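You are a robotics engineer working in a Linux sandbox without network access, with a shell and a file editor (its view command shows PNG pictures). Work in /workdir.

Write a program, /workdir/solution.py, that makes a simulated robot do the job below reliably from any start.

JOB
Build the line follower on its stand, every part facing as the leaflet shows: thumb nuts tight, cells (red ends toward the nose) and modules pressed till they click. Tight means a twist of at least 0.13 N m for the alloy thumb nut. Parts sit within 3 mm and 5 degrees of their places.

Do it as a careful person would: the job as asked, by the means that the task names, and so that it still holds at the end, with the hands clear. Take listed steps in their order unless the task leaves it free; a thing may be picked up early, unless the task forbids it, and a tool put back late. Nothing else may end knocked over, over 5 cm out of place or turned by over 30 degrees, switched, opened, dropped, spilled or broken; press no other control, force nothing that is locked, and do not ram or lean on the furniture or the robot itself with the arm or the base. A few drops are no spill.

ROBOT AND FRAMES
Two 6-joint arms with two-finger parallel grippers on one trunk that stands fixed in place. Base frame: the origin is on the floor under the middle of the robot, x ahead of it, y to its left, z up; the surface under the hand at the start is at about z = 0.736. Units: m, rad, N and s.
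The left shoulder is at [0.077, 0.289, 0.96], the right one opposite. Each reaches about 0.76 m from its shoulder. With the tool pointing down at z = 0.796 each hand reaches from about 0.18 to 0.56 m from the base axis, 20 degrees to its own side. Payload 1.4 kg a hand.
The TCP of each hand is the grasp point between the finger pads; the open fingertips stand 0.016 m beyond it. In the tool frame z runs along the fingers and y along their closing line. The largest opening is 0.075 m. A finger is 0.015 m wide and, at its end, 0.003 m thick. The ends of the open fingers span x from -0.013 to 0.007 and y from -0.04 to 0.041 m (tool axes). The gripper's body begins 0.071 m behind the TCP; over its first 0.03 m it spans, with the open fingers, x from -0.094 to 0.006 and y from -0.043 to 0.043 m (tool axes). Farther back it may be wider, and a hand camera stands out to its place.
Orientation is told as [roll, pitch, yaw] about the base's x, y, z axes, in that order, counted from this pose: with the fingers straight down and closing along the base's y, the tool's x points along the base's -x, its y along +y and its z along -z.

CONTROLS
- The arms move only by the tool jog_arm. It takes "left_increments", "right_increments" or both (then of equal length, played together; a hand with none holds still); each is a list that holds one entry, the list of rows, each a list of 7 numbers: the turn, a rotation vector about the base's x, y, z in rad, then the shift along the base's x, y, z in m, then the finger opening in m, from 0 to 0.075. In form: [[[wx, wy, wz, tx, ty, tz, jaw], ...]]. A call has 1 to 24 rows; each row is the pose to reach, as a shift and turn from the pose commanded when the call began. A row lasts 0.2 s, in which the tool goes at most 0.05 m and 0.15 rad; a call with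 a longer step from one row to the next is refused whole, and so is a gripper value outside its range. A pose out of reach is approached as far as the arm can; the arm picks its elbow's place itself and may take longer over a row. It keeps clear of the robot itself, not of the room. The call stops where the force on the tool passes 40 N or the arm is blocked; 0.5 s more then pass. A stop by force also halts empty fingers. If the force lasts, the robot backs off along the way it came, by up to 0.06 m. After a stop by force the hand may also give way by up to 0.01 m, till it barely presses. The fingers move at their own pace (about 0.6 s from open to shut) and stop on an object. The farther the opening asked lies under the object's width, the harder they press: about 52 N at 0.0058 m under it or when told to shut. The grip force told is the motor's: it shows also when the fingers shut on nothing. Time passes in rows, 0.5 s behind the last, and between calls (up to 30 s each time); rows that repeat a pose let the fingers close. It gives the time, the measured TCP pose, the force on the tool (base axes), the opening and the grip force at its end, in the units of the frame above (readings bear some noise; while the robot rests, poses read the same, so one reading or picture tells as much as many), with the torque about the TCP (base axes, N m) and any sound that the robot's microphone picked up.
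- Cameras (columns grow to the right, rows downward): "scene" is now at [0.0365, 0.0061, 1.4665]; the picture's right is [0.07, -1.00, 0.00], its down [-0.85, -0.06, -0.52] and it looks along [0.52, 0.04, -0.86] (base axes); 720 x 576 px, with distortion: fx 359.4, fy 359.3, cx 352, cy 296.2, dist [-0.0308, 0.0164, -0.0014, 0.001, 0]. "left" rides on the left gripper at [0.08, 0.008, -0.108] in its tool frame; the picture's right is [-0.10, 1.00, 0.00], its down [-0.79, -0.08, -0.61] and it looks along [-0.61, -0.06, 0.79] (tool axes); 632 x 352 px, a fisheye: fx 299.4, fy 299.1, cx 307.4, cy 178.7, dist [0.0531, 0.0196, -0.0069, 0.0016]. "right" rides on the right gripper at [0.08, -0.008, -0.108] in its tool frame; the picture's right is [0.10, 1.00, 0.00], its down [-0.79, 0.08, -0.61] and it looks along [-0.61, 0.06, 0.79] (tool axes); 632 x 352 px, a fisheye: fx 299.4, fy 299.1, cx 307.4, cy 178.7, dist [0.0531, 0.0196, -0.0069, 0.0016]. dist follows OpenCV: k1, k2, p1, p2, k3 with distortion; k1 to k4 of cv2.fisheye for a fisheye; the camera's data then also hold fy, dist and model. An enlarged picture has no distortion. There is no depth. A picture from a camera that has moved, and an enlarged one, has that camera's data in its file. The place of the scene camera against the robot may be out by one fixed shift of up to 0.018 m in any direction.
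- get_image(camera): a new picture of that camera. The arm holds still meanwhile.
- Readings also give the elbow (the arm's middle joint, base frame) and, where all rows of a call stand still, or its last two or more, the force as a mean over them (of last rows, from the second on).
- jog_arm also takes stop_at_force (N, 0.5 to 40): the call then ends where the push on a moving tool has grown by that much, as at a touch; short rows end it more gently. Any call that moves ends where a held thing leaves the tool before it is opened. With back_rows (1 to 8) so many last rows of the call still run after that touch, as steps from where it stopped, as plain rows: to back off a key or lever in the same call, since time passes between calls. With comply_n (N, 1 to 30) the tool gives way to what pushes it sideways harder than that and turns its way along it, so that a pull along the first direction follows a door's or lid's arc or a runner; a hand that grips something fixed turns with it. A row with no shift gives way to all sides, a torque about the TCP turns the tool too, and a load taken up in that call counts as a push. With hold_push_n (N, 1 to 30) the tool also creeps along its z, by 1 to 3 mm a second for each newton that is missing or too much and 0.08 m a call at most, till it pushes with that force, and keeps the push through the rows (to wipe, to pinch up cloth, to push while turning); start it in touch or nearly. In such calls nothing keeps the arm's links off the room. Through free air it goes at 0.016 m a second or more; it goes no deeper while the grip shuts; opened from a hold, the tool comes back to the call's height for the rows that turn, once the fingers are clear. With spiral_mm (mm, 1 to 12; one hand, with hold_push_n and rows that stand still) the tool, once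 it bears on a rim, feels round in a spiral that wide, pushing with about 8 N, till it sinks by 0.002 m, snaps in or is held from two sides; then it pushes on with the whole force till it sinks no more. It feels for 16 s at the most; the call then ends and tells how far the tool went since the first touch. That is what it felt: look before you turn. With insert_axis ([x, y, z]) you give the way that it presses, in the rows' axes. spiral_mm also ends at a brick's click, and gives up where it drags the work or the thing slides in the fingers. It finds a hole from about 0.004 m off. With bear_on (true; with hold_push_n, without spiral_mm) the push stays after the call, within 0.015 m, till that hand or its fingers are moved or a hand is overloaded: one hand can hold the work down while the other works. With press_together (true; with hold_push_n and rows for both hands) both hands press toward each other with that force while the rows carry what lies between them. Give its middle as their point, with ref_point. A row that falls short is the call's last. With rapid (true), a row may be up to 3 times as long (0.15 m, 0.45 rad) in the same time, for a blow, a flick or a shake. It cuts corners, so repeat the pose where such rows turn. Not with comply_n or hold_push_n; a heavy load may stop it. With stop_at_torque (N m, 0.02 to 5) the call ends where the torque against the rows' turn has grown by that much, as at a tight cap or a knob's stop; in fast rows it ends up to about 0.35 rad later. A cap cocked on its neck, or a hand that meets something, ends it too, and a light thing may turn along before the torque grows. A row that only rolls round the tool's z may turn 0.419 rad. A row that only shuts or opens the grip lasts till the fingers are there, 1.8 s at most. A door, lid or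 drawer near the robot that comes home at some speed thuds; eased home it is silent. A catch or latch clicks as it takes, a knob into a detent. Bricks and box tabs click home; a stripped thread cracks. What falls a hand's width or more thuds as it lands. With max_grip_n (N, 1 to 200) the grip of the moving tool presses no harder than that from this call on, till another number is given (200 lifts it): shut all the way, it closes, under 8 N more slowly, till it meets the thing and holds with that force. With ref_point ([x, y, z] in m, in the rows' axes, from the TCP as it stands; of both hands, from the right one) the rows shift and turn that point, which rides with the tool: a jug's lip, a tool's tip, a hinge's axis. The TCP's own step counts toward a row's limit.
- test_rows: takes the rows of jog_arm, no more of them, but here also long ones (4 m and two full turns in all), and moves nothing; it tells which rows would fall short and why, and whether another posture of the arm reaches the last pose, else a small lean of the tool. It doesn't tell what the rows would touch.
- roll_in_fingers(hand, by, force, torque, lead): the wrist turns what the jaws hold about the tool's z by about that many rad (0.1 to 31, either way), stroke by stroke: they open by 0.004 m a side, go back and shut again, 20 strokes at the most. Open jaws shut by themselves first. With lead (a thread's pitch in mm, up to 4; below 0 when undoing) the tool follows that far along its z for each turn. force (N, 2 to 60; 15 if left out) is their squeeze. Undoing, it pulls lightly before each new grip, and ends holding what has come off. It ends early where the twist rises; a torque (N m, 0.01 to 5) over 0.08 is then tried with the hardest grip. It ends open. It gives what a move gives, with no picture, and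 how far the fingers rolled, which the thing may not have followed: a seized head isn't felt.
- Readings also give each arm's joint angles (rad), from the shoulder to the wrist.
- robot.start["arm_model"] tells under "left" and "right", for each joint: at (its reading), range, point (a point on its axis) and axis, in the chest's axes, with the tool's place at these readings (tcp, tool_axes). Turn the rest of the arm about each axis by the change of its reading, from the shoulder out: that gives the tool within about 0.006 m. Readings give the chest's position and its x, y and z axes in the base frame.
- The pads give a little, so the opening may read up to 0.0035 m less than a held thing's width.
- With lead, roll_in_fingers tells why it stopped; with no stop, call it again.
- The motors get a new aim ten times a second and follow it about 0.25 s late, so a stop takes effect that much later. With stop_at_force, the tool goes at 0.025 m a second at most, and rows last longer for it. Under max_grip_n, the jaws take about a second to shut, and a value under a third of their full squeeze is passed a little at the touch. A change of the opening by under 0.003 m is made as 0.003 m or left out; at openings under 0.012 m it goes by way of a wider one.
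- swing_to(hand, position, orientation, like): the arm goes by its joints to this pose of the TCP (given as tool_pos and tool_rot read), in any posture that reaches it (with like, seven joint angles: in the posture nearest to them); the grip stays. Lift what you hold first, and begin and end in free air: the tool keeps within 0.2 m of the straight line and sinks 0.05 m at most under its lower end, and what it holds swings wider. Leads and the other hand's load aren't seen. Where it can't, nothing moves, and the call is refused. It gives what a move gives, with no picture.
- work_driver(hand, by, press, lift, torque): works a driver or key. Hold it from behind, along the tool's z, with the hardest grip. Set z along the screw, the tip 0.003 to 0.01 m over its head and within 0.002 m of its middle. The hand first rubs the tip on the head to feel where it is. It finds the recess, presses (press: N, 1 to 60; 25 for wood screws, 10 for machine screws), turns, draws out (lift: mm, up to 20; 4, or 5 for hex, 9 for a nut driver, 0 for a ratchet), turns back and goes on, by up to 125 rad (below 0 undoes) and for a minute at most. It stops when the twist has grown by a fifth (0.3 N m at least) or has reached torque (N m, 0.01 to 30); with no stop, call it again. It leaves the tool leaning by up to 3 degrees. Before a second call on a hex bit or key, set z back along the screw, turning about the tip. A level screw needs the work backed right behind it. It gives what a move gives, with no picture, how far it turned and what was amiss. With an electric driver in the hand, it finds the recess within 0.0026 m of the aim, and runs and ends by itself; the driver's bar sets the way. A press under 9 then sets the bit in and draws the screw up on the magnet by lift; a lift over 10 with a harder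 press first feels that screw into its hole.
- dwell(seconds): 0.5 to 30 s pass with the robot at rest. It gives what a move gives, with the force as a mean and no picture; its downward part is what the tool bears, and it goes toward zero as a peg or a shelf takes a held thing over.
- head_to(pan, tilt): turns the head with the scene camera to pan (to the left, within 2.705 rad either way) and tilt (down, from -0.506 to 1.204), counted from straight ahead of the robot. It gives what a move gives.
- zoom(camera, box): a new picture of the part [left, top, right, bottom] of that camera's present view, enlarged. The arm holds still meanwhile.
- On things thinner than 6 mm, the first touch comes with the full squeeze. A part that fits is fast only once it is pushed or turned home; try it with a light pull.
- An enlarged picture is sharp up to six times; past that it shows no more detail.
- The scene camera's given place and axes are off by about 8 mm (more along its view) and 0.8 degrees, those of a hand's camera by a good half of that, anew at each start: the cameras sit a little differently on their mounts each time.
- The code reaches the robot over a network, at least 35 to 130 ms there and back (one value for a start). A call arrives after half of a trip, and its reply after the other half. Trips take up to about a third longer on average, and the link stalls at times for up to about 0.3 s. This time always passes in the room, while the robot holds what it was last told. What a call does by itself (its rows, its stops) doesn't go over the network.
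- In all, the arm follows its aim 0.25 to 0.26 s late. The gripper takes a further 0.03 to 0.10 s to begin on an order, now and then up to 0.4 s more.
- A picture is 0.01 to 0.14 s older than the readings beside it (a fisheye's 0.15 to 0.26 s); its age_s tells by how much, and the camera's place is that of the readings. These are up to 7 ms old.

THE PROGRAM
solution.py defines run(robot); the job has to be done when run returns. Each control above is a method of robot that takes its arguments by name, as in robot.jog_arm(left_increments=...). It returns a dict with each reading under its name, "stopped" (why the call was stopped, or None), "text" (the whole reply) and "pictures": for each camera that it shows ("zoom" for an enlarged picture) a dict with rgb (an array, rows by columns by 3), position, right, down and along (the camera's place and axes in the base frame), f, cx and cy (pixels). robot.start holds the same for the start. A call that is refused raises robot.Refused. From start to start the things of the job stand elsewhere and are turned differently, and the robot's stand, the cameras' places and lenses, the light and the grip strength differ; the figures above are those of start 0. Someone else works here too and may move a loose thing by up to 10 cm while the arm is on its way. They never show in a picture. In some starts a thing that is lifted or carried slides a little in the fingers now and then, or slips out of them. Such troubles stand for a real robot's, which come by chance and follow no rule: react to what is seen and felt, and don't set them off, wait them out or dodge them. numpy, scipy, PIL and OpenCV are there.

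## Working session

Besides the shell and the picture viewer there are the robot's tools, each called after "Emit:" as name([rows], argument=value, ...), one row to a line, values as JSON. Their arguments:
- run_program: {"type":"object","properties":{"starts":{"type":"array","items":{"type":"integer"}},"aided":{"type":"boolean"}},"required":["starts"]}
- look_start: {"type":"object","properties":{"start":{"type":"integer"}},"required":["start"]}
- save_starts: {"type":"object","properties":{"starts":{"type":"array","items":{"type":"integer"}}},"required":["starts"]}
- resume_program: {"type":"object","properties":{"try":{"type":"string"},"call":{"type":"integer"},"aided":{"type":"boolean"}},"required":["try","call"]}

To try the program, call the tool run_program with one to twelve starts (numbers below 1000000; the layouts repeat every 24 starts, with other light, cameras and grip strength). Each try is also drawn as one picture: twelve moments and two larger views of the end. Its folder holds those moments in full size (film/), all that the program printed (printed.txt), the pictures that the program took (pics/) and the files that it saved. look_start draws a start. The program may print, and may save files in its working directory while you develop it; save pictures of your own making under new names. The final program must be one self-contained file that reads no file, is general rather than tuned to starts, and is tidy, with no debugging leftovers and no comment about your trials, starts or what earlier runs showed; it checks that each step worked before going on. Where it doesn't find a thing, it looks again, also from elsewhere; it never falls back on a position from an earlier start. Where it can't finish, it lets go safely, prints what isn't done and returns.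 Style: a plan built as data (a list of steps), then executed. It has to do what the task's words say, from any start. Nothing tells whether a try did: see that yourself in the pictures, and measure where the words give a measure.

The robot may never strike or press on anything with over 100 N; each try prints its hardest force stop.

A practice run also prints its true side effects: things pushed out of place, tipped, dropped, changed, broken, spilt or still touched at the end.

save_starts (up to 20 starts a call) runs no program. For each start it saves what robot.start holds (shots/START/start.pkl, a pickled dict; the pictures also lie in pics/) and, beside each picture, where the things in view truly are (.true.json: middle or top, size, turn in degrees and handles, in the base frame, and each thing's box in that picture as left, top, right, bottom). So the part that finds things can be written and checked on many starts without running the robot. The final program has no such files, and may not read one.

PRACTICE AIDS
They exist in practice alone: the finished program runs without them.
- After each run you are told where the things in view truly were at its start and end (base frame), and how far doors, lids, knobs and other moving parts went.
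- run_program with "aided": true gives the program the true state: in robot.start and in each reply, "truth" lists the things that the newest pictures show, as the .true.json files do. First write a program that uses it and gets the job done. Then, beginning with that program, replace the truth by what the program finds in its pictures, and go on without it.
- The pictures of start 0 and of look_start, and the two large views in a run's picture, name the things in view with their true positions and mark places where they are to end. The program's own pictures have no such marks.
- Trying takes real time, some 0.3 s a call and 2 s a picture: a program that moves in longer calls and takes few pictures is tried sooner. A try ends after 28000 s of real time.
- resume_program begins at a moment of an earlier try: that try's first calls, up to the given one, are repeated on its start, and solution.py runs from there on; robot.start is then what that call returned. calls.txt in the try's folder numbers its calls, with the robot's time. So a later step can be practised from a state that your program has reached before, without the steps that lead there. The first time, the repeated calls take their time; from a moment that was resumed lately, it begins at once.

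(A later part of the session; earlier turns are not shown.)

View /workdir/pics/m1.png

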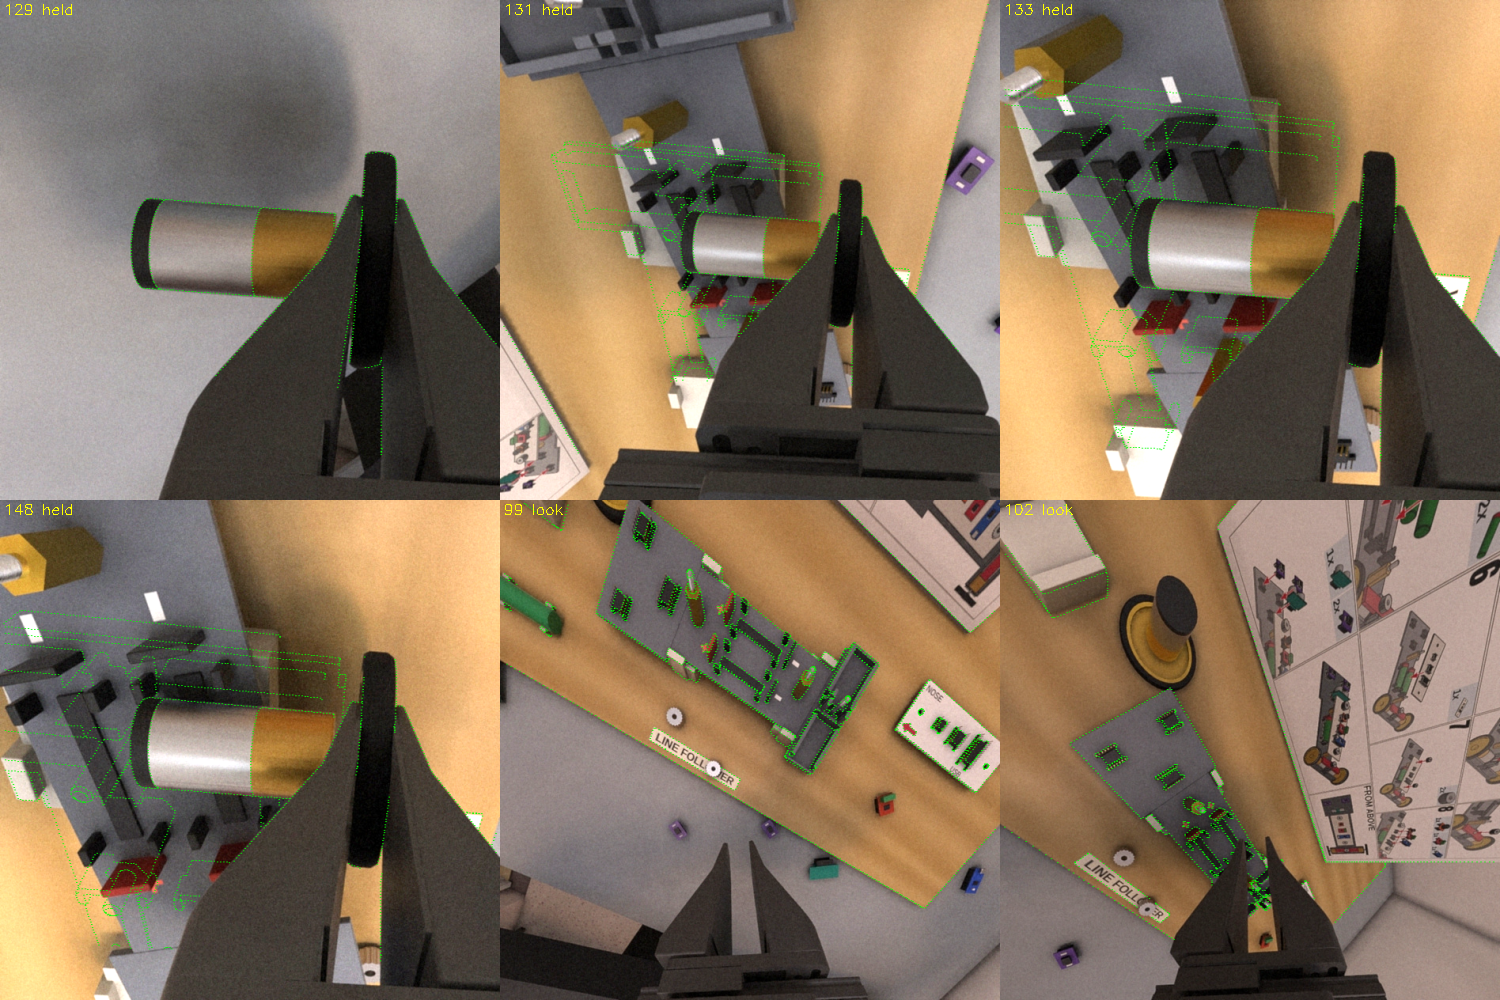

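```bash
cd /workdir/dev; ./M 071_start179 3 500 106 107 112 114 121 124; sed -n '105,116p' ../runs/071_start179/calls.txt | cut -c1-220; cat ../runs/071_start179/printed.txt | tail -20 | cut -c1-200
```

```text
105 316.8 s jog_arm
106 317.3 s zoom
107 317.5 s zoom
108 321.0 s jog_arm
109 322.1 s jog_arm
110 323.8 s jog_arm
111 325.2 s jog_arm
112 325.7 s zoom
113 330.6 s jog_arm
114 331.1 s zoom
115 332.8 s jog_arm
116 333.9 s jog_arm
TROUBLE the drive unit does not go into its seat
TROUBLE the drive unit does not go into its seat
TROUBLE the drive unit does not go into its seat
TROUBLE the drive unit does not go into its seat
TROUBLE the drive unit does not go into its seat
TROUBLE the drive unit does not go into its seat
TROUBLE the drive unit does not go into its seat
TROUBLE the drive unit has slid in the fingers
FAILED at step 0
calls 841 sim 1700 real 3740
```

View /workdir/pics/m1.png

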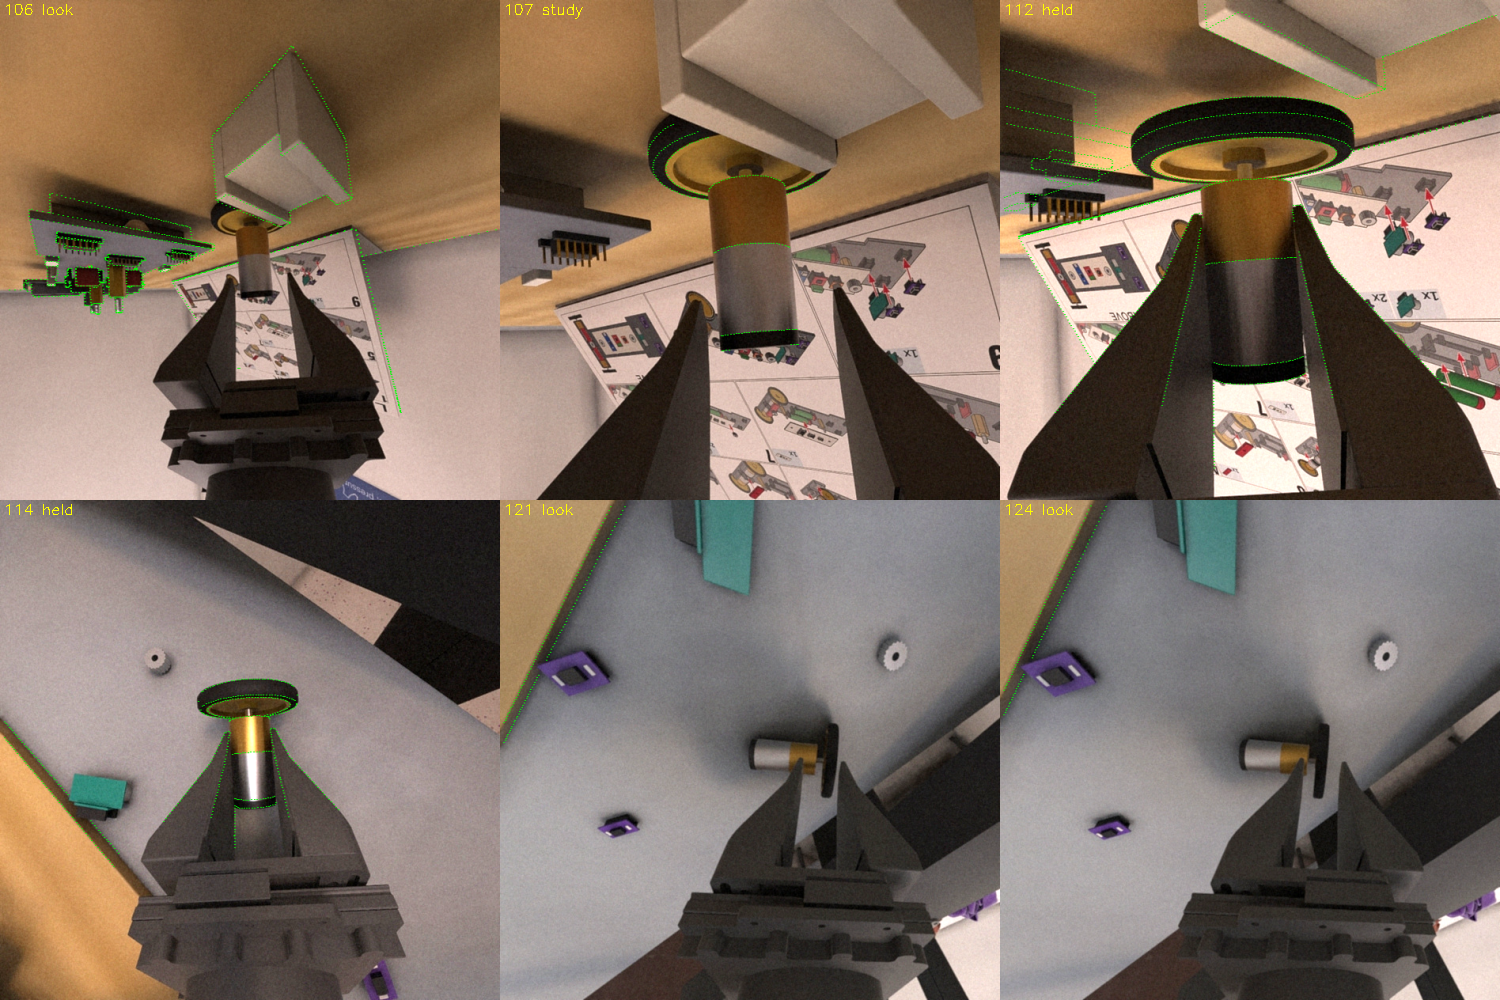

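```bash
cd /workdir/dev; cat src/g_room.py src/j_grips.py
```

```text
# ----------------------------------------------------------------------------
# Keeping clear: a map of heights, and the bulk of a hand and its arm
# ----------------------------------------------------------------------------

WALLS = Solid([block(0, 440, 1400, 120, -12, 1200, "white", edges=False),
               *[block(660 * side, 0, 100, 1200, -12, 1200, "white", edges=False) for side in SIDES]])
PLINTH = Solid([block(-100, 0, 500, 920, 0, 895, "black", edges=False)])


class Terrain:
    """The heights of bodies on a grid of one millimetre."""

    CORNER, CELLS = np.array([-0.7, -0.6]), np.array([1400, 1050])

    def __init__(self, bodies, ground=None):
        heights = np.full(self.CELLS, TABLE, np.float32) if ground is None else ground.widened(0).copy()
        for solid, pose in bodies:
            cells = (apply(pose, solid.corners)[:, :2] - self.CORNER) / MM
            normals = solid.planes[:, :3] @ pose[:3, :3].T + [0, 0, 1e-9]
            offsets = solid.planes[:, 3] + normals @ pose[:3, 3] + 0.3 * MM * np.hypot(*normals.T[:2])
            for k in range(len(solid.pieces)):
                own = cells[solid.corner_at[k]:solid.corner_at[k + 1]]
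                low, high = (np.clip(end, 0, self.CELLS).astype(int) for end in (own.min(0), own.max(0) + 2))
                x, y = np.ogrid[low[0]:high[0], low[1]:high[1]]
                x, y, top, bottom = x * MM + self.CORNER[0], y * MM + self.CORNER[1], np.inf, -np.inf
                for face in range(solid.plane_at[k], solid.plane_at[k + 1]):
                    level = (offsets[face] - normals[face, 0] * x - normals[face, 1] * y) / normals[face, 2]
                    if normals[face, 2] > 0:
                        top = np.minimum(top, level)
                    else:
                        bottom = np.maximum(bottom, level)
                patch = heights[low[0]:high[0], low[1]:high[1]]
                patch[:] = np.maximum(patch, np.where(top >= bottom, top, TABLE))
        self.maps = {0: heights}

    def widened(self, spread):
        """The map with every body grown sideways by so many millimetres."""
        if spread not in self.maps:
            shape = cv2.MORPH_ELLIPSE if 1 < spread < 8 else cv2.MORPH_RECT
            self.maps[spread] = cv2.dilate(self.maps[0], cv2.getStructuringElement(shape, (2 * spread + 1,) * 2))
        return self.maps[spread]

    def height(self, points, spread=0):
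        x, y = (np.clip((points[..., k] - self.CORNER[k]) / MM + 0.5, 0, self.CELLS[k] - 1).astype(int) for k in (0, 1))
        return self.widened(spread)[x, y]

    def clearance(self, points, spread=0):
        """How far the lowest of some points (..., n, 3) stays above the map."""
        return np.min(points[..., 2] - self.height(points, spread), axis=-1)


def finger_points(levels, across):
    """Points on the inner and the outer face of both fingers when they are shut."""
    sections = np.array(FINGER[::-1])
    points = []
    for z in levels:
        x0, x1, y0, y1 = (np.interp(z, sections[:, 0], sections[:, k]) for k in range(1, 5))
        points += [(x, side * max(y, 0.01), z) for x in np.linspace(x0, x1, across) for y in (y0, y1) for side in SIDES]
    return np.array(points) * MM


def skin(solid, spacing):
    """Points spread over the corners and the long edges of a solid's pieces."""
    points = []
    for piece in solid.pieces:
        first, second = np.split(piece.corners, 2)
        for start, end in ((first, second), (first, np.roll(first, 1, 0)), (second, np.roll(second, 1, 0))):
            count = int(np.linalg.norm(end - start, axis=1).max() / spacing) + 2
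            points.append(np.linspace(start, end, count).reshape(-1, 3))
    points = np.vstack(points)
    spread = points[np.unique(np.round(points / (0.7 * spacing)), axis=0, return_index=True)[1]]
    return np.vstack([solid.corners[ConvexHull(solid.corners).vertices], spread])


FINGERTIPS = finger_points((16, 14.7, 10.5, 6, 1, -5), 4)
FINGER_HEELS = MM * np.array([(-93, y * side, -51) for y in (4, 14, 24) for side in SIDES])
FINGER_ROOTS = np.vstack([finger_points((-12, -20, -28, -38, -48, -56, -63), 5), FINGER_HEELS])
CAMERA_PROFILE = ((6, -100), (40, -100), (68, -103), (88, -94), (106, -118), (88, -140))


def hand_points(count):
    """Points on the gripper's body and, along its profile, on the camera's bracket."""
    body = [(x, y, z) for x in np.linspace(-90, 6, 3 * count + 1) for y in np.linspace(-46, 46, 3 * count + 1)
            for z in np.linspace(-69, -100, count + 1) if x in (-90, 6) or abs(y) == 46 or z == -69]
    bracket = [(x, y, z) for a, b in zip(CAMERA_PROFILE, CAMERA_PROFILE[1:])
               for x, z in np.linspace(a, b, count + 1)[1:]
               for y in np.linspace(-24, 24, count + 2)]
    return MM * np.array(body + bracket)


HAND_OUTLINE, HAND_BODY = hand_points(1), hand_points(3)
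SIGHT_LINE = np.linspace([5, 0, 0], [70, 0, -95], 24) * MM
ARM_RADIUS = 40


def opened(points, opening):
    """Points of the fingers at one opening, or at each of several."""
    return points + np.multiply.outer(np.asarray(opening) / 2, np.sign(points) * [0, 1, 0])


def arm_spine(calibration, q):
    """The middles of balls that fill an arm from its elbow to its hand's motor."""
    frames = calibration.foot @ link_frames(q + calibration.values[6:12])
    joints = frames[..., :3, 3]
    forearm = [apply(frames[..., 2, :, :], np.array([x, 0, 0.06])) for x in np.linspace(0, 0.245, 6)]
    hand = [apply(frames[..., 5, :, :], np.array([x, 0, 0])) for x in (0, 0.035)]
    return np.stack([joints[..., 2, :], *forearm, (joints[..., 3, :] + joints[..., 4, :]) / 2, *hand], axis=-2)


def plinth_clearance(arm, q):
    """How far a hand stays from the zone round the plinth that the robot refuses to enter."""
    x, y, z = np.moveaxis(apply(arm.stand @ forward(q), HAND_OUTLINE), -1, 0)
    return np.maximum.reduce([x - 0.171, np.abs(y) - 0.47, z - 0.86]).min(-1)


def strain(q, leeway=0.0):
    """How near joint angles come to their ends and the elbow to being straight: 0 is easy, 1 too much."""
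    room = np.minimum(q - JOINT_LOW, JOINT_HIGH - q) - 0.06 + leeway * np.array([0.8, 0.8, 2, 0.8, 0.8, 0.8])
    return np.clip(1 - room / np.array([0.1, 0.1, 0.35, 0.15, 0.3, 0.12]), 0, 1).max(-1)
# ----------------------------------------------------------------------------
# Ways to grip the parts, and journeys from where they lie to where they belong
# ----------------------------------------------------------------------------


@dataclass(frozen=True)
class Pinch:
    """Two opposite faces of a part (mm): where they lie along an axis, and, in the other two axes,
    the rectangle that the pads can bear on and the places for the fingertips, each with a cost.
    For a pinch across two edges, these axes are slanted by so many degrees about x and y."""
    axis: int
    faces: tuple
    patch: tuple
    anchors: tuple
    slant: tuple = (0, 0)


def board_pinches(width, length):
    def anchors(half):
        return (0, 9.3, 0), (-0.4 * half, 9.3, 0.4), (0.4 * half, 9.3, 0.4)
    return [Pinch(0, (-width / 2, width / 2), (-length / 2, length / 2, 8.5, 10.1), anchors(min(length, 28) / 2)),
            Pinch(1, (-length / 2, length / 2), (-width / 2, width / 2, 8.5, 10.1), anchors(width / 2))]


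PINCHES = {
    "line sensor": board_pinches(16, 24),
    "buzzer": [*board_pinches(16, 16),
               *[Pinch(axis, (-1.9 * side, 15.1 * side), (-4, 4, 11.5, 11.5), ((0, 11.5, 8),), np.multiply(slant, side))
                 for axis, slant in enumerate([(0, -34), (34, 0)]) for side in SIDES]],
    "driver": [*board_pinches(20, 28), Pinch(1, (5.6, 12.6), (-8, 8, 10.1, 18), ((0, 17, 8),))],
    "controller": [board_pinches(18, 45)[0], Pinch(1, (-23.5, 22.5), (-4, 4, 8.5, 11), ((0, 9.7, 1),)),
                   *[Pinch(1, (-19, 19), (x - 1.25, x + 1.25, 0, 8.5), ((x, 2.5, 1), (x, 4, 1))) for x in (-7.6, 7.6)]],
    "range sensor": [Pinch(1, (-22.5, 22.5), (3.1, 4.7, 10.1, 30.9), ((3.9, 16, 0), (3.9, 20.5, 0), (3.9, 25, 0.3))),
                     Pinch(0, (-8.2, 4.7), (7, 19, 15, 26), ((11, 20.5, 1.5),)),
                     Pinch(0, (-8.2, 4.7), (-19, -7, 15, 26), ((-11, 20.5, 1.5),)),
                     Pinch(2, (0, 30.9), (3.5, 5.5, -12, 12), ((4.4, 0, 2),))],
    "thumb nut": [Pinch(0, (-8.9, 8.9), (0, 0, 3, 12), ((0, 7.5, 0), (0, 5, 0.1), (0, 10, 0.1)))],
    "cell": [Pinch(1, (-9, 9), (-30, 30, 0, 0), ((0, 0, 0), *[(x, 0, abs(x) / 2) for x in (-26, -16, 16, 26)]))],
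    "drive unit": [Pinch(0, (-12.3, 12.3), (-50, -2, 0, 0), ((-36, 0, 0),)),
                   Pinch(0, (-30, 30), (-64.5, -58.5, 0, 0), ((-61.5, 0, 0),)),
                   Pinch(1, (-65.5, -57.5), (-10, 10, 15, 28), ((0, 22, 0),))],
    "clamp bar": [Pinch(0, (-9, 9), (-42, 42, 0, 6), ((0, 3, 0), *[(y, 3, abs(y) / 60) for y in (-28, -20, 20, 28)]))],
    "deck": [Pinch(1, (-29, 29), (-74, 74, 0, 3), ((0, 1.5, 0), (-20, 1.5, 0.6), (20, 1.5, 0.6)))],
}
ROOMS = ((8 * MM, 0.0), (5 * MM, 0.3), (2.5 * MM, 1.2))
TIPPINGS = ((0, 0.0), (12 * DEG, 1.5), (21 * DEG, 9.0), (35 * DEG, 50.0))
SKEWS = np.arange(-40, 41, 8) * DEG
STOP_COST = 4.0


@dataclass
class Grips:
    """Poses of the tool in a part's frame, each with the widest opening that the part itself leaves room for."""
    poses: np.ndarray
    widths: np.ndarray
    costs: np.ndarray
    widest: np.ndarray


def pierces(solid, points):
    """Whether any of some points is inside a solid."""
    near = points[np.all((points > solid.low) & (points < solid.high), axis=1)]
    behind = near @ solid.planes[:, :3].T < solid.planes[:, 3]
    return len(near) and np.logical_and.reduceat(behind, solid.plane_at[:-1], axis=1).any()


def socket_grips():
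    """The fingertips stand on the deck and close on its two rear sockets; so the hand may lean, and reaches farther."""
    for side, lean in itertools.product(SIDES, range(-35, 46, 5)):
        pose = frame(rot_x(side * lean * DEG) @ rot_z(side * np.pi / 2) @ TOOL_DOWN)
        sole = min(apply(pose, FINGERTIPS), key=lambda point: point[2]) * [0, 1, 1]
        yield shift(*(np.array([13.5, 0, 2.5]) * MM - sole)) @ pose, 48.7 * MM, 3.5 + (min(side, lean) < 0), 59 * MM


@cache
def grips_of(kind, spacing=10):
    found = []
    for pinch in PINCHES[kind]:
        axes = rot(np.radians([*pinch.slant, 0])).T
        closing, flat = axes[pinch.axis], np.delete(axes, pinch.axis, 0)
        middle, width = closing * np.mean(pinch.faces) * MM, np.ptp(pinch.faces) * MM
        u0, u1, v0, v1 = pinch.patch
        patch = np.mgrid[u0:u1 + 0.1:0.5, v0:v1 + 0.1:0.5].reshape(2, -1).T * MM @ flat + middle
        for angle, side, (u, v, cost) in itertools.product(np.arange(0, 360, spacing) * DEG, SIDES, pinch.anchors):
            along = -np.array([np.sin(angle), np.cos(angle)]) @ flat
            R = np.c_[np.cross(side * closing, along), side * closing, along]
            least = np.inf
            for past in (0, 2, 4.5, 8):
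                pose = frame(R, np.array([u, v]) * MM @ flat + middle - R @ [-MM, 0, (15.5 - past) * MM])
                x, _, z = apply(inverse(pose), patch).T / MM
                on_pad = (z < 14.3) & (z > -8) & (x < 5.5) & (x > -5.3 + 0.82 * (z - 14.7))
                length = np.sqrt(12 * (x[on_pad].var() + z[on_pad].var())) if on_pad.any() else 0
                deep = 15.5 - z[on_pad].min() if on_pad.any() else 0
                total = cost + 7 / max(length, 0.1) + 3 / max(deep, 0.1)
                if length > 4 and deep > 3 and total < least - 0.05:
                    least = total
                    found.append((pose, width, total))
    strays = [FINGERTIPS + np.array([x, 0, z]) * 2 * MM
              for x, z in ((0, 0), (-1, 0), (-0.7, 0.7), (0, 1), (0.7, 0.7), (1, 0))]
    fingers, body = np.vstack([*strays, FINGER_ROOTS]), HAND_BODY[::2] + 0.004 * UP
    found = [(pose, width, cost, OPEN) for pose, width, cost in found
             if not pierces(SOLIDS[kind], apply(pose, np.vstack([opened(fingers, width + 0.002), body])))]
    found += socket_grips() if kind == "deck" else []
    return Grips(*map(np.array, zip(*found)))


def tools_at(kind, pose, grips, tipping=0.0):
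    """The tool's pose for each likeness of a part's pose (rows) and each grip (columns).

    A tool that would lean far can lean less by tipping the part onto an edge, from where it settles by itself.
    """
    tools = (pose @ SYMMETRIES[kind])[:, None] @ grips.poses
    if not tipping:
        return tools
    tipped = tools @ frame(rot_y(-np.sign(tools[..., 2, 0]) * tipping))
    outline = apply(inverse(grips.poses), SOLIDS[kind].corners)
    tipped[..., :2, 3] += np.einsum("lgab,gb->lga", (tools - tipped)[..., :2, :3], outline.mean(1))
    lowest = [np.einsum("lgb,gnb->lgn", T[..., 2, :3], outline).min(2) for T in (tools, tipped)]
    tipped[..., 2, 3] += lowest[0] - lowest[1]
    return np.where(tools[..., 2:3, 2:3] > -np.cos(38 * DEG), tipped, np.eye(4))


def holds(hand, tools, grips, terrain, leeway=0.0, care=1, rise=0.03):
    """What it costs to hold a part with each of these tool poses (infinite where it cannot be done),
    and how far the fingers may open there. Care puts more weight on an easy posture and a free view."""
    costs, openings = np.full(tools.shape[:2], np.inf), np.zeros(tools.shape[:2])
    at = np.array(np.nonzero((tools[..., 2, 2] < -0.45) & (np.abs(tools[..., 2, 1]) < 0.62)))
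    at = at[:, terrain.clearance(apply(tools[tuple(at)], HAND_OUTLINE), 7) > 0.004 - 3 * leeway]
    q = hand.calibration.rough_joints(tools[tuple(at)] + np.multiply.outer([0, rise], shift(z=1) - np.eye(4))[:, None])
    effort = strain(q, 50 * leeway).max(0)
    at, q, effort = at[:, effort < 1], q[0, effort < 1], effort[effort < 1]
    if not len(q):
        return costs, openings
    tool, width = tools[tuple(at)], grips.widths[at[1]]
    body = np.minimum(terrain.clearance(apply(tool, HAND_BODY), 7) - 0.004, plinth_clearance(hand, q)) + 3 * leeway
    body = np.minimum(body, terrain.clearance(arm_spine(hand.calibration, q), ARM_RADIUS + 5) - ARM_RADIUS * MM
                      + 10 * leeway)
    flatness = np.linalg.norm(tool[:, :2, :3] @ unit(SIGHT_LINE[-1] - SIGHT_LINE[0]), axis=1)
    cost = (8 * (care - 1) * np.maximum(flatness - 0.6, 0) ** 2 + 3 * tool[:, 2, 1] ** 2
            + care * (3 * effort ** 2 + (np.arccos(np.minimum(-tool[:, 2, 2], 1)) / 0.8) ** 2)
            + np.where(body > 0, np.clip(1 - body / 0.01, 0, 1), np.inf)
            + 2 * care * (terrain.clearance(apply(tool, SIGHT_LINE)) < 0))
    for mishap in hand.mishaps:
        cost += 2.5 * np.exp(-np.sum((difference(tool, mishap) / np.repeat([0.25, 0.04], 3)) ** 2, axis=1))
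    tips = terrain.clearance(apply(tool, opened(FINGERTIPS, width + 0.001)))
    for room, price in ROOMS[::-1]:
        opening = np.minimum(width + 2 * room, grips.widest[at[1]])
        tips = np.minimum(tips, terrain.clearance(apply(tool, opened(FINGERTIPS, opening)), 0 if leeway else 1))
        roots = terrain.clearance(apply(tool, opened(FINGER_ROOTS, opening)), 2 if leeway else 3)
        total = cost + price + np.where(np.minimum(tips, roots - MM) > 0.4 * MM - leeway,
                                        np.clip(1 - tips / 0.002, 0, 2), np.inf)
        better = total < costs[tuple(at)]
        costs[tuple(at[:, better])], openings[tuple(at[:, better])] = total[better], opening[better]
    return costs, openings


def free_places(kind, terrain):
    """A few places before the chassis where a part can be put down, with level ground and room round them."""
    radius = int(np.max(np.linalg.norm(SOLIDS[kind].corners - SOLIDS[kind].middle, axis=1)) / MM) + 8
    cells = np.mgrid[-0.3:0.31:0.01, -0.31:-0.04:0.01, 0:0.005:0.01].reshape(3, -1).T
    level = np.where(over_board(cells), 0, TABLE)
    to_edge = np.abs(cells[:, 1] - BOARD_LOW[1]) / MM
    cost = np.where((to_edge > radius) & (terrain.height(cells, radius) < level + MM), 0.0, np.inf)
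    for reach, price in ((25, 1.0), (50, 0.5)):
        cost += price * np.clip((terrain.height(cells, radius + reach) - level) / 0.02, 0, 1.5)
    places = []
    for x in (0.02, 0.17, -0.15):
        best = np.argmin(cost + np.linalg.norm(cells - [x, -0.19, 0], axis=1) / 0.08)
        if np.isfinite(cost[best]):
            places.append(cells[best])
            cost[np.linalg.norm(cells - cells[best], axis=1) < 0.06] = np.inf
    return places


@dataclass
class Start:
    """How a part is taken up; the shutting fingers turn it on the spot by the skew."""
    cost: float
    hand: Hand
    grip: np.ndarray
    width: float
    opening: float
    widest: float
    skew: float


class Journey:
    """The cheapest way to bring a part to its goal, with as many stops on the bench for a new grip as it takes."""

    def __init__(self, shop, part, goal):
        self.hands, self.part, self.terrain = shop.hands, part, shop.terrain(part)
        self.grips, self.stops, self.remaining = grips_of(part.kind), [goal], np.zeros(1)
        self.charted, self.widest = False, OPEN
        self.onward = {hand: self.costs(hand, goal) + self.grips.costs for hand in self.hands}

    def costs(self, hand, pose, tipping=0.0):
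        tools = tools_at(self.part.kind, pose, self.grips, tipping)
        return holds(hand, tools, self.grips, self.terrain, 0, self.care(pose))[0].min(0)

    def care(self, pose):
        """An upright hand on a bent arm is steadiest, which counts at the goal, most of all for pressing."""
        if pose is not self.stops[0]:
            return 1
        return 7 if self.part.kind in SOCKETS else 1.5 if self.part.kind == "drive unit" else 4

    def chart(self):
        """Work out what the rest of the journey costs from each way of lying at each free place."""
        kind, self.charted = self.part.kind, True
        for place in free_places(kind, self.terrain):
            for R, firm in stances(kind):
                self.stops += [lying(kind, turn, place, self.terrain) for turn in headings(kind, R, 30 * DEG) if firm]
        leaving, arriving = {}, {}
        for hand in self.hands:
            costs = np.array([[self.costs(hand, stop, tipping) + price for stop in self.stops]
                              for tipping, price in TIPPINGS[:-1]])
            leaving[hand], arriving[hand] = costs[0], np.vstack([costs[0, :1], costs.min(0)[1:]])
        self.remaining = np.r_[0, np.full(len(self.stops) - 1, np.inf)]
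        for _ in range(5):
            cheapest = np.min([(leaving[hand] + self.onward[hand]).min(1) for hand in self.hands], axis=0)
            self.remaining[1:] = STOP_COST + cheapest[1:]
            self.onward = {hand: (arriving[hand] + self.remaining[:, None]).min(0) + self.grips.costs
                           for hand in self.hands}
        self.remaining = np.minimum(self.remaining, 10 * STOP_COST)

    def cheapest(self, grips, onward, skew=0.0):
        """The best start with some grips, given what each hand's way onward costs with each of them."""
        kind, starts = self.part.kind, []
        tools = tools_at(kind, turn_about(rot_z(skew), self.part.middle) @ self.part.pose, grips)
        for hand in self.hands:
            costs, openings = holds(hand, tools, grips, self.terrain)
            roomy = (openings - 0.002) * np.cos(skew) > grips.widths + 0.014 * abs(np.sin(skew))
            turning = 0.1 * (3 - np.sum(tools[..., :3, :3] * hand.pose[:3, :3], axis=(2, 3)))
            costs += onward[hand] + turning + np.where(roomy, abs(skew) / 0.15, np.inf)
            at = likeness, k = np.unravel_index(np.argmin(costs), costs.shape)
            starts.append(Start(costs[at], hand, SYMMETRIES[kind][likeness] @ grips.poses[k], grips.widths[k],
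                                openings[at], grips.widest[k], skew))
        return min(starts, key=lambda start: start.cost)

    def best_start(self):
        return self.cheapest(self.grips, self.onward)

    def any_start(self, spacing=10, skews=(0,)):
        """The easiest way to take the part up, wherever it may lead."""
        grips = grips_of(self.part.kind, spacing)
        return min((self.cheapest(grips, dict.fromkeys(self.hands, grips.costs), skew) for skew in skews),
                   key=lambda start: start.cost)

    def start(self):
        if self.best_start().cost > STOP_COST + 3 and not self.charted:
            self.chart()
        start = self.best_start()
        if not np.isfinite(start.cost):
            start = self.any_start(2.5, SKEWS)
        self.widest = start.widest
        say('start', self.part.kind, start.cost, start.hand.hand, 'width', start.width / MM, start.opening / MM, 'skew', start.skew / DEG, 'along', (self.part.pose @ start.grip)[:3, 2], 'tip', apply(start.grip, np.array([0, 0, .016])) / MM, len(self.stops))  #D
        return start

    def next_stop(self, hand, aside=False):
        """Where the part goes as it is held (at worst, back): the pose, whether it is the goal, how far to open."""
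        if aside and not self.charted:
            self.chart()
        grip = Grips(*(np.array([value]) for value in (inverse(hand.hold), hand.width, 0, self.widest)))
        best = (np.inf,)
        for (tipping, price), k in itertools.product(TIPPINGS, np.argsort(self.remaining)):
            if self.remaining[k] + price < best[0] and (k or not (aside or tipping)):
                tools = tools_at(self.part.kind, self.stops[k], grip, tipping)
                tips = self.terrain.clearance(apply(tools, opened(FINGERTIPS, hand.width)))
                drop = np.clip(-tips, 0, 0.008 * bool(k))
                tools[..., 2, 3] += drop
                costs, openings = holds(hand, tools, grip, self.terrain, 1.5 * MM, self.care(self.stops[k]))
                costs += (drop / 0.003) ** 2
                cost, at = costs.min() + price + self.remaining[k], (np.argmin(costs), 0)
                best = (cost, tools[at] @ hand.hold, k == 0, openings[at]) if cost < best[0] else best
        if len(best) == 1 and not self.charted:
            self.chart()
            return self.next_stop(hand)
        if len(best) == 1:
            return self.part.pose, False, min(hand.width + 0.008, self.widest)
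        say('stop', best[0], best[2], apply(best[1], self.part.solid.middle) / MM, 'tilt', np.degrees(np.arccos(np.clip(best[1][2, 2], -1, 1))), 'along', (best[1] @ inverse(hand.hold))[:3, 2], best[3] / MM)  #D
        return best[1:]
```

```bash
cd /workdir/dev; ./L 071_start0 190 | sed -n '/STEP 2/,$p' | grep -vE "nudge|look |travel" | head -60
```

```text
[154 296s] === STEP 2 clamp bar
[154 296s] start clamp bar 6.1 left width 18.0 34.0 skew 0.0 along [0. 0.5 -0.87] tip [-0. -28.62 2.07] 1
[157 301s] study [-394. -20. 15.] [('clam', 0, 582, 849, 0.83), ('clam', 0, 582, 849, 0.83)]
[157 301s] found off by [0.03 0.16 0.03 0.32 1.09 -0.03]
[158 304s] at grip [-0.14 -0.11 0.03 -0.34 -1.26 -0.59]
[160 306s] settled [0.2 -0.11 -0.02 -0.37 -0.09 0.08] [-0.02 -0.51 0.39]
[161 308s] gripped 16.9 of 18.0 47.8
[163 309s] held 0.82 [0.1 -0.09 0.55 -0.97 -0.15 -0.21]
[163 309s] stop 3.92 True [114. 0. 51.8] tilt 0.0 along [-0. 0.5 -0.87] 34.0
[163 309s] DROP clamp bar row 13 of 15
[164 314s] dropped at [116.79 -3.19 83.23]
[164 314s] TROUBLE practice drop of the clamp bar
[167 316s] study [116.79 -3.19 83.23] [('clam', 1, -3568, 1538, 0.1), ('clam', 1, -3568, 1538, 0.1)]
[168 316s] study [91. -56.27 7.] [('clam', 89, -2, 106, 0.54), ('clam', 89, -2, 106, 0.54), ('thum', 1, -316, 257, 0.45), ('clam', 139, -1040, 990, 0.31)]
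[171 324s] study [116.79 -3.19 83.23] [('clam', 2, -5248, 2134, 0.08), ('clam', 2, -5248, 2134, 0.08)]
[172 324s] study [-53. 46.8 7.] [('thum', 1, -228, 271, 0.47), ('thum', 0, -208, 264, 0.4), ('thum', 179, -209, 265, 0.39), ('thum', 178, -212, 263, 0.45)]
[173 324s] study [87.58 53.58 7.] [('clam', 118, 106, 260, 0.29), ('clam', 118, 106, 260, 0.29), ('clam', 117, 98, 248, 0.17), ('clam', 119, 88, 495, 0.16)]
[174 324s] study [39.02 40.56 7.] [('thum', 175, -510, 298, 0.4), ('thum', 1, -477, 297, 0.35), ('thum', 175, -510, 298, 0.4)]
[177 338s] study [116.79 -3.19 83.23] [('clam', 0, -384, 160, 0.0), ('clam', 0, -384, 160, 0.0)]
[178 338s] study [14.33 -33.25 7.] [('thum', 177, -412, 205, 0.39), ('thum', 1, -429, 216, 0.39), ('thum', 177, -412, 205, 0.39)]
[179 338s] study [-118.27 -43.3 7.] []
[182 343s] study [-133.39 -1.07 7.] [('line', 138, 225, 359, 0.16), ('line', 138, 225, 359, 0.16), ('line', 50, 201, 343, 0.12), ('line', 146, 202, 403, 0.11)]
[187 352s] study [116.79 -3.19 83.23] [('clam', 0, -9999, 0, 0.0), ('clam', 0, -9999, 0, 0.0)]
[192 360s] study [-320.37 51.77 7.] []
[193 360s] study [-341.6 31.96 7.] [('thum', 2, -248, 284, 0.38), ('thum', 2, -248, 284, 0.38), ('thum', 177, -252, 278, 0.36), ('thum', 178, -270, 281, 0.36)]
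[196 366s] study [116.79 -3.19 83.23] [('clam', 0, -999, 408, 0.0), ('clam', 0, -999, 408, 0.0)]
[197 366s] study [91.55 53.54 7.] [('clam', 126, 81, 302, 0.46), ('clam', 126, 81, 302, 0.46), ('clam', 117, 82, 165, 0.39), ('clam', 117, 76, 300, 0.29)]
[197 366s] start clamp bar 23.79 left width 18.0 34.0 skew 0.0 along [0.71 -0.25 -0.66] tip [-0. -27.68 1.93] 37
[200 384s] study [67.25 27.49 65.51] [('clam', 111, -6, 244, 0.38), ('clam', 128, -1331, 743, 0.08), ('clam', 111, -6, 244, 0.38), ('clam', 109, -11, 244, 0.21)]
[203 388s] study [67.25 27.49 65.51] [('clam', 101, 88, 200, 0.39), ('clam', 125, -1776, 1068, 0.07), ('clam', 101, 88, 200, 0.39), ('clam', 105, 54, 330, 0.23)]
[204 388s] study [67.25 27.49 65.51] [('clam', 125, -1747, 1070, 0.07), ('clam', 125, -1747, 1070, 0.07)]
[205 388s] study [86.03 55.66 7.] [('clam', 101, 83, 198, 0.38), ('clam', 101, 83, 198, 0.38), ('clam', 104, 55, 313, 0.24), ('clam', 103, 48, 147, 0.07)]
[206 388s] study [22.88 42.39 7.] [('thum', 179, -361, 257, 0.41), ('thum', 1, -347, 262, 0.39), ('thum', 179, -361, 257, 0.41)]
[207 388s] study [91.89 -56.38 7.] [('thum', 30, -394, 363, 0.63), ('thum', 30, -396, 365, 0.6), ('thum', 154, -376, 350, 0.56), ('thum', 3, -477, 380, 0.53)]
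[207 388s] TROUBLE the clamp bar is no longer where it was
[210 409s] study [67.25 27.49 65.51] [('clam', 124, -1810, 1147, 0.07), ('clam', 124, -1810, 1147, 0.07)]
[211 409s] study [92.65 -56.09 7.] [('thum', 5, -423, 405, 0.75), ('thum', 5, -423, 405, 0.75)]
[212 409s] study [-43.12 47.84 7.] []
[217 420s] study [67.25 27.49 65.51] [('clam', 127, -3764, 1786, 0.02), ('clam', 127, -3764, 1786, 0.02)]
[218 420s] study [78.99 46.92 20.79] [('clam', 151, 510, 1300, 0.55), ('clam', 151, 510, 1300, 0.55), ('clam', 102, 427, 1231, 0.4), ('clam', 41, 362, 1121, 0.39)]
[218 420s] start clamp bar 12.09 left width 18.0 28.0 skew 0.0 along [0.47 0.04 -0.88] tip [0. 19. 3.5] 37
[223 441s] study [88.28 7.61 36.44] [('clam', 154, 218, 1199, 0.26), ('clam', 154, 218, 1199, 0.26), ('clam', 72, 109, 1104, 0.4), ('clam', 63, -42, 268, 0.21)]
[226 447s] study [88.28 7.61 36.44] [('clam', 100, 74, 189, 0.42), ('clam', 147, -837, 1658, 0.42), ('clam', 100, 74, 189, 0.42), ('clam', 87, 45, 195, 0.1)]
[227 447s] study [88.28 7.61 36.44] [('clam', 148, -836, 1656, 0.45), ('clam', 148, -836, 1656, 0.45)]
[227 447s] TROUBLE the clamp bar is no longer where it was
[227 447s] start clamp bar 7.89 right width 18.0 34.0 skew 0.0 along [0.46 0.51 -0.73] tip [0. -27.62 5.67] 37
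[232 461s] study [86.27 9.76 47.92] [('clam', 119, 96, 311, 0.15), ('clam', 148, -223, 793, 0.1), ('clam', 119, 96, 311, 0.15), ('clam', 66, 63, 196, 0.13)]
[235 468s] study [86.27 9.76 47.92] [('clam', 175, 12, 1690, 0.96), ('clam', 175, 12, 1690, 0.96)]
[235 468s] SEEN FROM ABOVE clamp bar
[237 474s] found off by [2.43 28.85 1.32 5.85 0.22 -18.84]
[237 474s] start clamp bar inf left width 18.0 0.0 skew -40.0 along [-0.05 -0.06 1.] tip [0. -1. 2.5] 37
[240 481s] study [86.67 10.45 28.96] [('clam', 176, 261, 1553, 0.9), ('clam', 176, 261, 1553, 0.9)]
[240 481s] TROUBLE there is no way to grip the clamp bar
[240 481s] start clamp bar inf left width 18.0 0.0 skew -40.0 along [-0.02 -0.05 1.] tip [0. -1. 2.5] 37
[243 489s] study [86.49 10.65 29.12] [('clam', 176, 320, 1573, 0.55), ('clam', 176, 320, 1573, 0.55), ('clam', 103, 102, 225, 0.33), ('clam', 88, 96, 777, 0.15)]
[243 489s] TROUBLE there is no way to grip the clamp bar
[243 489s] start clamp bar inf left width 18.0 0.0 skew -40.0 along [0.01 -0.06 1.] tip [0. -1. 2.5] 37
[246 498s] study [86.95 10.5 28.94] [('clam', 176, 249, 1548, 0.91), ('clam', 176, 249, 1548, 0.91)]
[246 498s] TROUBLE there is no way to grip the clamp bar
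[246 498s] start clamp bar inf left width 18.0 0.0 skew -40.0 along [-0.02 -0.06 1.] tip [0. -1. 2.5] 37
```

```bash
cd /workdir/dev; ./L 071_start6 170 | sed -n '/STEP 2/,$p' | grep -E "TROUBLE|start |rake|gripped|settled|found off|dropped" | head -40; sed -n 1,140p src/c_kit.py
```

```text
[126 251s] start clamp bar 5.91 left width 18.0 34.0 skew 0.0 along [0. 0.5 -0.87] tip [-0. -28.62 2.07] 1
[129 256s] found off by [0.13 -0.06 -0.03 0.34 1.21 -0.66]
[136 266s] settled [-0.01 0.13 -0.02 -0.41 1.14 0.71] [0.07 -0.3 -0.51]
[137 267s] gripped 16.8 of 18.0 54.9
[140 273s] dropped at [116.03 -1.01 86.46]
[140 273s] TROUBLE practice drop of the clamp bar
[207 465s] TROUBLE no clamp bar is to be found
[210 468s] start clamp bar 3.93 right width 18.0 34.0 skew 0.0 along [0.18 0.48 -0.86] tip [0. -20.08 0.31] 1
[218 484s] found off by [54.48 -46.98 -67.08 -26.32 45.42 -21.45]
[218 484s] start clamp bar 9.78 right width 18.0 34.0 skew 0.0 along [-0.89 -0.03 -0.45] tip [0. 19.16 5.56] 37
[226 496s] TROUBLE the clamp bar is no longer where it was
[226 496s] start clamp bar 7.3 right width 18.0 34.0 skew 0.0 along [-0.88 0.12 -0.47] tip [0. -19.62 5.67] 37
[234 530s] found off by [-0.48 0.59 0.33 -3.39 1.74 -9.47]
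[234 530s] start clamp bar 7.39 right width 18.0 34.0 skew 0.0 along [-0.88 0.11 -0.46] tip [0. -19.62 5.67] 37
[242 542s] found off by [-1.31 -0.09 0.27 -1.9 -0.45 -0.22]
[245 546s] settled [0.42 -0.68 0.31 -0.32 0.42 0.29] [-0.2 0.02 -0.6]
[246 548s] gripped 0.0 of 18.0 45.5
[246 548s] TROUBLE the fingers have missed the clamp bar
[247 549s] start clamp bar 9.82 right width 18.0 34.0 skew 0.0 along [-0.88 0.09 -0.46] tip [-0. -19.62 5.67] 37
[250 554s] found off by [6.61 20.06 0.19 19.88 -9.16 -9.14]
[250 554s] start clamp bar 9.19 left width 18.0 34.0 skew 0.0 along [0.62 0.16 -0.77] tip [-0. -19.62 0.33] 37
[255 565s] found off by [-3.44 -21.67 -0.84 -25.58 -4.68 -1.7]
[255 565s] start clamp bar 9.52 right width 18.0 34.0 skew 0.0 along [-0.87 0.12 -0.48] tip [-0. -19.62 5.67] 37
[260 576s] found off by [2.23 21.32 1.37 21.91 2.37 -7.26]
[260 576s] start clamp bar 9.92 left width 18.0 34.0 skew 0.0 along [0.63 0.16 -0.76] tip [-0. -19.62 0.33] 37
[269 592s] TROUBLE the clamp bar is no longer where it was
[276 603s] start clamp bar 11.44 left width 18.0 34.0 skew 0.0 along [0.7 0.02 -0.72] tip [0. 1.11 2.87] 37
[286 642s] TROUBLE the clamp bar is no longer where it was
[290 662s] start clamp bar 7.03 right width 18.0 34.0 skew 0.0 along [-0.85 0.04 -0.53] tip [0. -20.08 5.69] 37
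[295 688s] found off by [-1.31 22.76 1.09 24.47 -6.46 -5.23]
[295 688s] start clamp bar 11.03 right width 18.0 34.0 skew 0.0 along [-0.87 0.05 -0.49] tip [0. -19.16 5.56] 37
[298 692s] found off by [0.63 15.8 -0.07 7.52 0.03 -10.01]
[298 692s] start clamp bar 10.74 left width 18.0 34.0 skew 0.0 along [0.69 0.04 -0.73] tip [0. 1.11 2.87] 37
[309 709s] TROUBLE the clamp bar is no longer where it was
[320 763s] start clamp bar 8.22 left width 18.0 34.0 skew 0.0 along [0.39 0.15 -0.91] tip [0. -19.62 0.33] 37
[325 785s] found off by [-9.37 -21.95 4.77 -24.64 -0.52 8.01]
[325 785s] start clamp bar 11.15 left width 18.0 34.0 skew 0.0 along [0.7 0.06 -0.71] tip [0. 1.12 3.07] 37
[334 798s] TROUBLE the clamp bar is no longer where it was
[345 843s] start clamp bar 8.8 left width 18.0 34.0 skew 0.0 along [0.4 0.16 -0.9] tip [-0. -19.62 0.33] 37
[354 866s] TROUBLE the clamp bar is no longer where it was
# ----------------------------------------------------------------------------
# The kit (mm). The board's frame has its origin under the middle of the chassis,
# x toward the tail, y away from the robot and z up from the board's top.
# ----------------------------------------------------------------------------

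BOARD_LOW, BOARD_HIGH = np.array([-428.5, -129.8]) * MM, np.array([430.7, 359.2]) * MM
TABLE = -12 * MM
PLATE = 24
SOCKET_BASE = 2.5
SOCKETS = {"line sensor": (11, 18), "range sensor": (11, 24), "buzzer": (11, 13),
           "driver": (15.2, 20), "controller": (15.2, 38)}
SIDES = (-1, 1)


def over_board(points):
    return np.all((points[..., :2] > BOARD_LOW) & (points[..., :2] < BOARD_HIGH), axis=-1)


def socket(kind, x, y, z):
    spacing, length = SOCKETS[kind]
    rows = [block(x + side * spacing / 2, y, 2.54, length, z, z + SOCKET_BASE, "black") for side in SIDES]
    return rows + [block(x, y, spacing - 3.7, 0.7 * length, z, z + 6, "black")]


def stud(x, low, high):
    return [rod("z", x, 0, 2.5, low, high - 0.8, "steel", sides=12),
            rod("z", x, 0, 2.5, high - 0.8, high, "white", sides=12, taper=0.68)]


def chassis():
    z = PLATE
    pieces = [block(-98, 0, 72, 92, z - 4, z, "grey"), block(16, 0, 156, 72, z - 4, z, "grey"),
              block(114, 0, 40, 119.6, z - 4, z, "grey"), *socket("range sensor", -78.1, 0, z), *stud(114, z, 66)]
    for x in (-48, 72):
        pieces += [rod("z", x, 0, 6.55, z, 54, "brass", sides=6, phase=np.pi / 6), *stud(x, 54, 68)]
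    for side in SIDES:
        y = 17.5 * side
        pieces += [*socket("line sensor", -114.1, 29 * side, z),
                   block(-22.6, y, 2.9, 15.8, z, z + 16.9, "red"), block(46.6, y, 2.9, 15.8, z, z + 16.9, "black"),
                   block(12, y, 50, 8, z, z + 1.9, "black"),
                   block(-32.3, y + 0.8, 8, 1.85, z, z + 0.2, "pink"),
                   block(-32.3, y + 0.8, 1.85, 8, z, z + 0.2, "pink"),
                   block(114, 6.35 * side, 33.8, 2.4, z, z + 12.3, "grey"),
                   block(114, 60.9 * side, 33.8, 1.9, z, z + 7.5, "grey")]
        for other in SIDES:
            pieces += [block(x, y + 11.1 * other, 5.8, 2.8, z, z + 11.9, "black") for x in (-12, 36)]
            pieces += [block(114 + 15 * other, 34 * side, 3.9, 43.9, z, z + 14.3, "grey"),
                       block(114 + 11.25 * other, 4.3 * side, 3.3, 6.3, z, z + 30.8, "grey")]
    return pieces


def leaflet():
    foot = np.array([157.5, 5.3])
    up, back = np.array([0.497, 0.868]) * 283, np.array([0.868, -0.497]) * 2
    return prism("x", [foot, foot + back, foot + back + up, foot + up], -209.2, 211, "white")


def bench():
    """The board with all that is fixed to it."""
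    middle, size = (BOARD_LOW + BOARD_HIGH) / 2 / MM, (BOARD_HIGH - BOARD_LOW) / MM
    pieces = [block(*middle, *size, -12, 0, "wood"), block(0, 7, 1260, 785, -40, -12, "table", edges=False),
              leaflet(), block(1, -114, 120, 16, 0, 0.3, "white"),
              block(-72, 0, 76, 80, 0, PLATE - 4, "cream"), block(98, 0, 64, 80, 0, PLATE - 4, "cream")]
    for side in SIDES:
        pieces += [block(x, 39.8 * side, 17.4, 6.4, 0, 27.8, "cream") for x in (-52.9, 84.7)]
        pieces += [block(-394, -20 + 22 * side, 32, 7.8, 0, 12, "wood"),
                   block(271.2 + 40 * side, 65, 8, 44, 0, 12, "wood")]
        pieces += [block(x + 15.7 * side, 24.8, 6.6, 43, 0, 26.7, "cream") for x in (-317.1, -217.1)]
        pieces += [block(x, -70 + 11.1 * side, 6, 2.8, 0, 6.2, "cream") for x in (-338.5, -298.5, -228.5, -188.5)]
    return pieces + [block(x, 24.8, 31, 43, 0, 20, "cream") for x in (-317.1, -217.1)]


def drive_unit():
    """Its origin is on the axis at the motor's inner end; the wheel lies toward -y."""
    return [rod("y", 0, 0, 12.3, -4.5, 0, "black"), rod("y", 0, 0, 12.3, -30.4, -4.5, "white"),
            rod("y", 0, 0, 12.3, -50.6, -30.4, "yellow"),
            rod("y", 0, 0, 2, -57.5, -50.6, "steel", sides=8, edges=False),
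            rod("y", 0, 0, 30.05, -61.5, -57.5, "black", sides=36, taper=0.962),
            rod("y", 0, 0, 30.05, -61.5, -65.5, "black", sides=36, taper=0.962),
            rod("y", 0, 0, 25, -65.52, -57.48, "yellow", sides=36)]


def clamp_bar():
    return [block(0, 0, 18, 84, 0, 6, "red"), rod("z", 0, 0, 3.3, -0.02, 6.02, "maroon", sides=16)]


def thumb_nut():
    return [rod("z", 0, 0, 8.75, 3, 12, "steel"), rod("z", 0, 0, 5.55, 0, 3, "steel"),
            rod("z", 0, 0, 2.75, -0.02, 12.02, "bore", sides=16)]


def cell():
    return [rod("x", 0, 0, 9, -23.6, 32.5, "green"), rod("x", 0, 0, 9, -31.3, -23.6, "red"),
            rod("x", 0, 0, 3.9, -33, -31.3, "steel", sides=12)]


def deck():
    return [block(0, 0, 148, 58, 0, 3, "white"), block(0, 0, 110, 20, 0.02, 1, "white", edges=False),
            *[rod("z", 60 * side, 0, 3.2, -0.02, 3.02, "bore", sides=16) for side in SIDES],
            *socket("buzzer", -31, 0, 3), *socket("driver", -2, 0, 3), *socket("controller", 29, 0, 3),
            prism("z", [(-71.2, -20.8), (-62, -26.8), (-62, -14.8)], 3, 3.05, "red"),
            block(-55.5, -20.8, 13, 4.8, 3, 3.05, "red")]


def module(kind, width, length, colour):
    """A circuit board, 8.5 to 10.1 mm high, on two socket strips."""
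    spacing, strip = SOCKETS[kind]
    return [block(0, 0, width, length, 8.5, 10.1, colour),
            *[block(side * spacing / 2, 0, 2.54, strip, 0, 8.5, "black") for side in SIDES]]


def line_sensor():
    return [*module("line sensor", 16, 24, "purple"), block(0, 0, 7, 9, 10.1, 14.1, "black"),
            *[block(0, 8.6 * side, 5, 2, 10.1, 11.3, "white") for side in SIDES]]


def controller():
    return [*module("controller", 18, 45, "blue"), block(0, 3.1, 8.6, 8.6, 10.1, 11.1, "black"),
            block(0, 14.4, 4, 3, 10.1, 12.1, "white"), block(0, -19.5, 8, 8, 10.1, 13.6, "steel")]


def driver():
    return [*module("driver", 20, 28, "red"), block(0, -4, 8, 7, 10.1, 11.2, "black"),
            block(0, 9.1, 16, 7, 10.1, 18, "green")]


def buzzer():
    return [*module("buzzer", 16, 16, "orange"), rod("z", 0, 0, 6, 10.1, 18.1, "black"),
            rod("z", 0, 0, 1, 18.1, 18.2, "white", sides=8)]


def range_sensor():
    return [*module("range sensor", 16, 28, "teal"), block(3.9, 0, 1.6, 45, 10.1, 30.9, "teal"),
            *[rod("x", 13 * side, 20.5, 8, -8.2, 3.1, "steel") for side in SIDES]]


SOLIDS = {"drive unit": Solid(drive_unit()), "clamp bar": Solid(clamp_bar()), "thumb nut": Solid(thumb_nut()),
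          "cell": Solid(cell()), "deck": Solid(deck()), "buzzer": Solid(buzzer()), "driver": Solid(driver()),
          "controller": Solid(controller()), "range sensor": Solid(range_sensor()), "line sensor": Solid(line_sensor())}
BENCH, CHASSIS = Solid(bench()), Solid(chassis())
```

```bash
cd /workdir/dev; ./M 071_start0 3 500 166 168 235 071_start6/242 071_start6/250 071_start6/260
```

```text
(no output)
```

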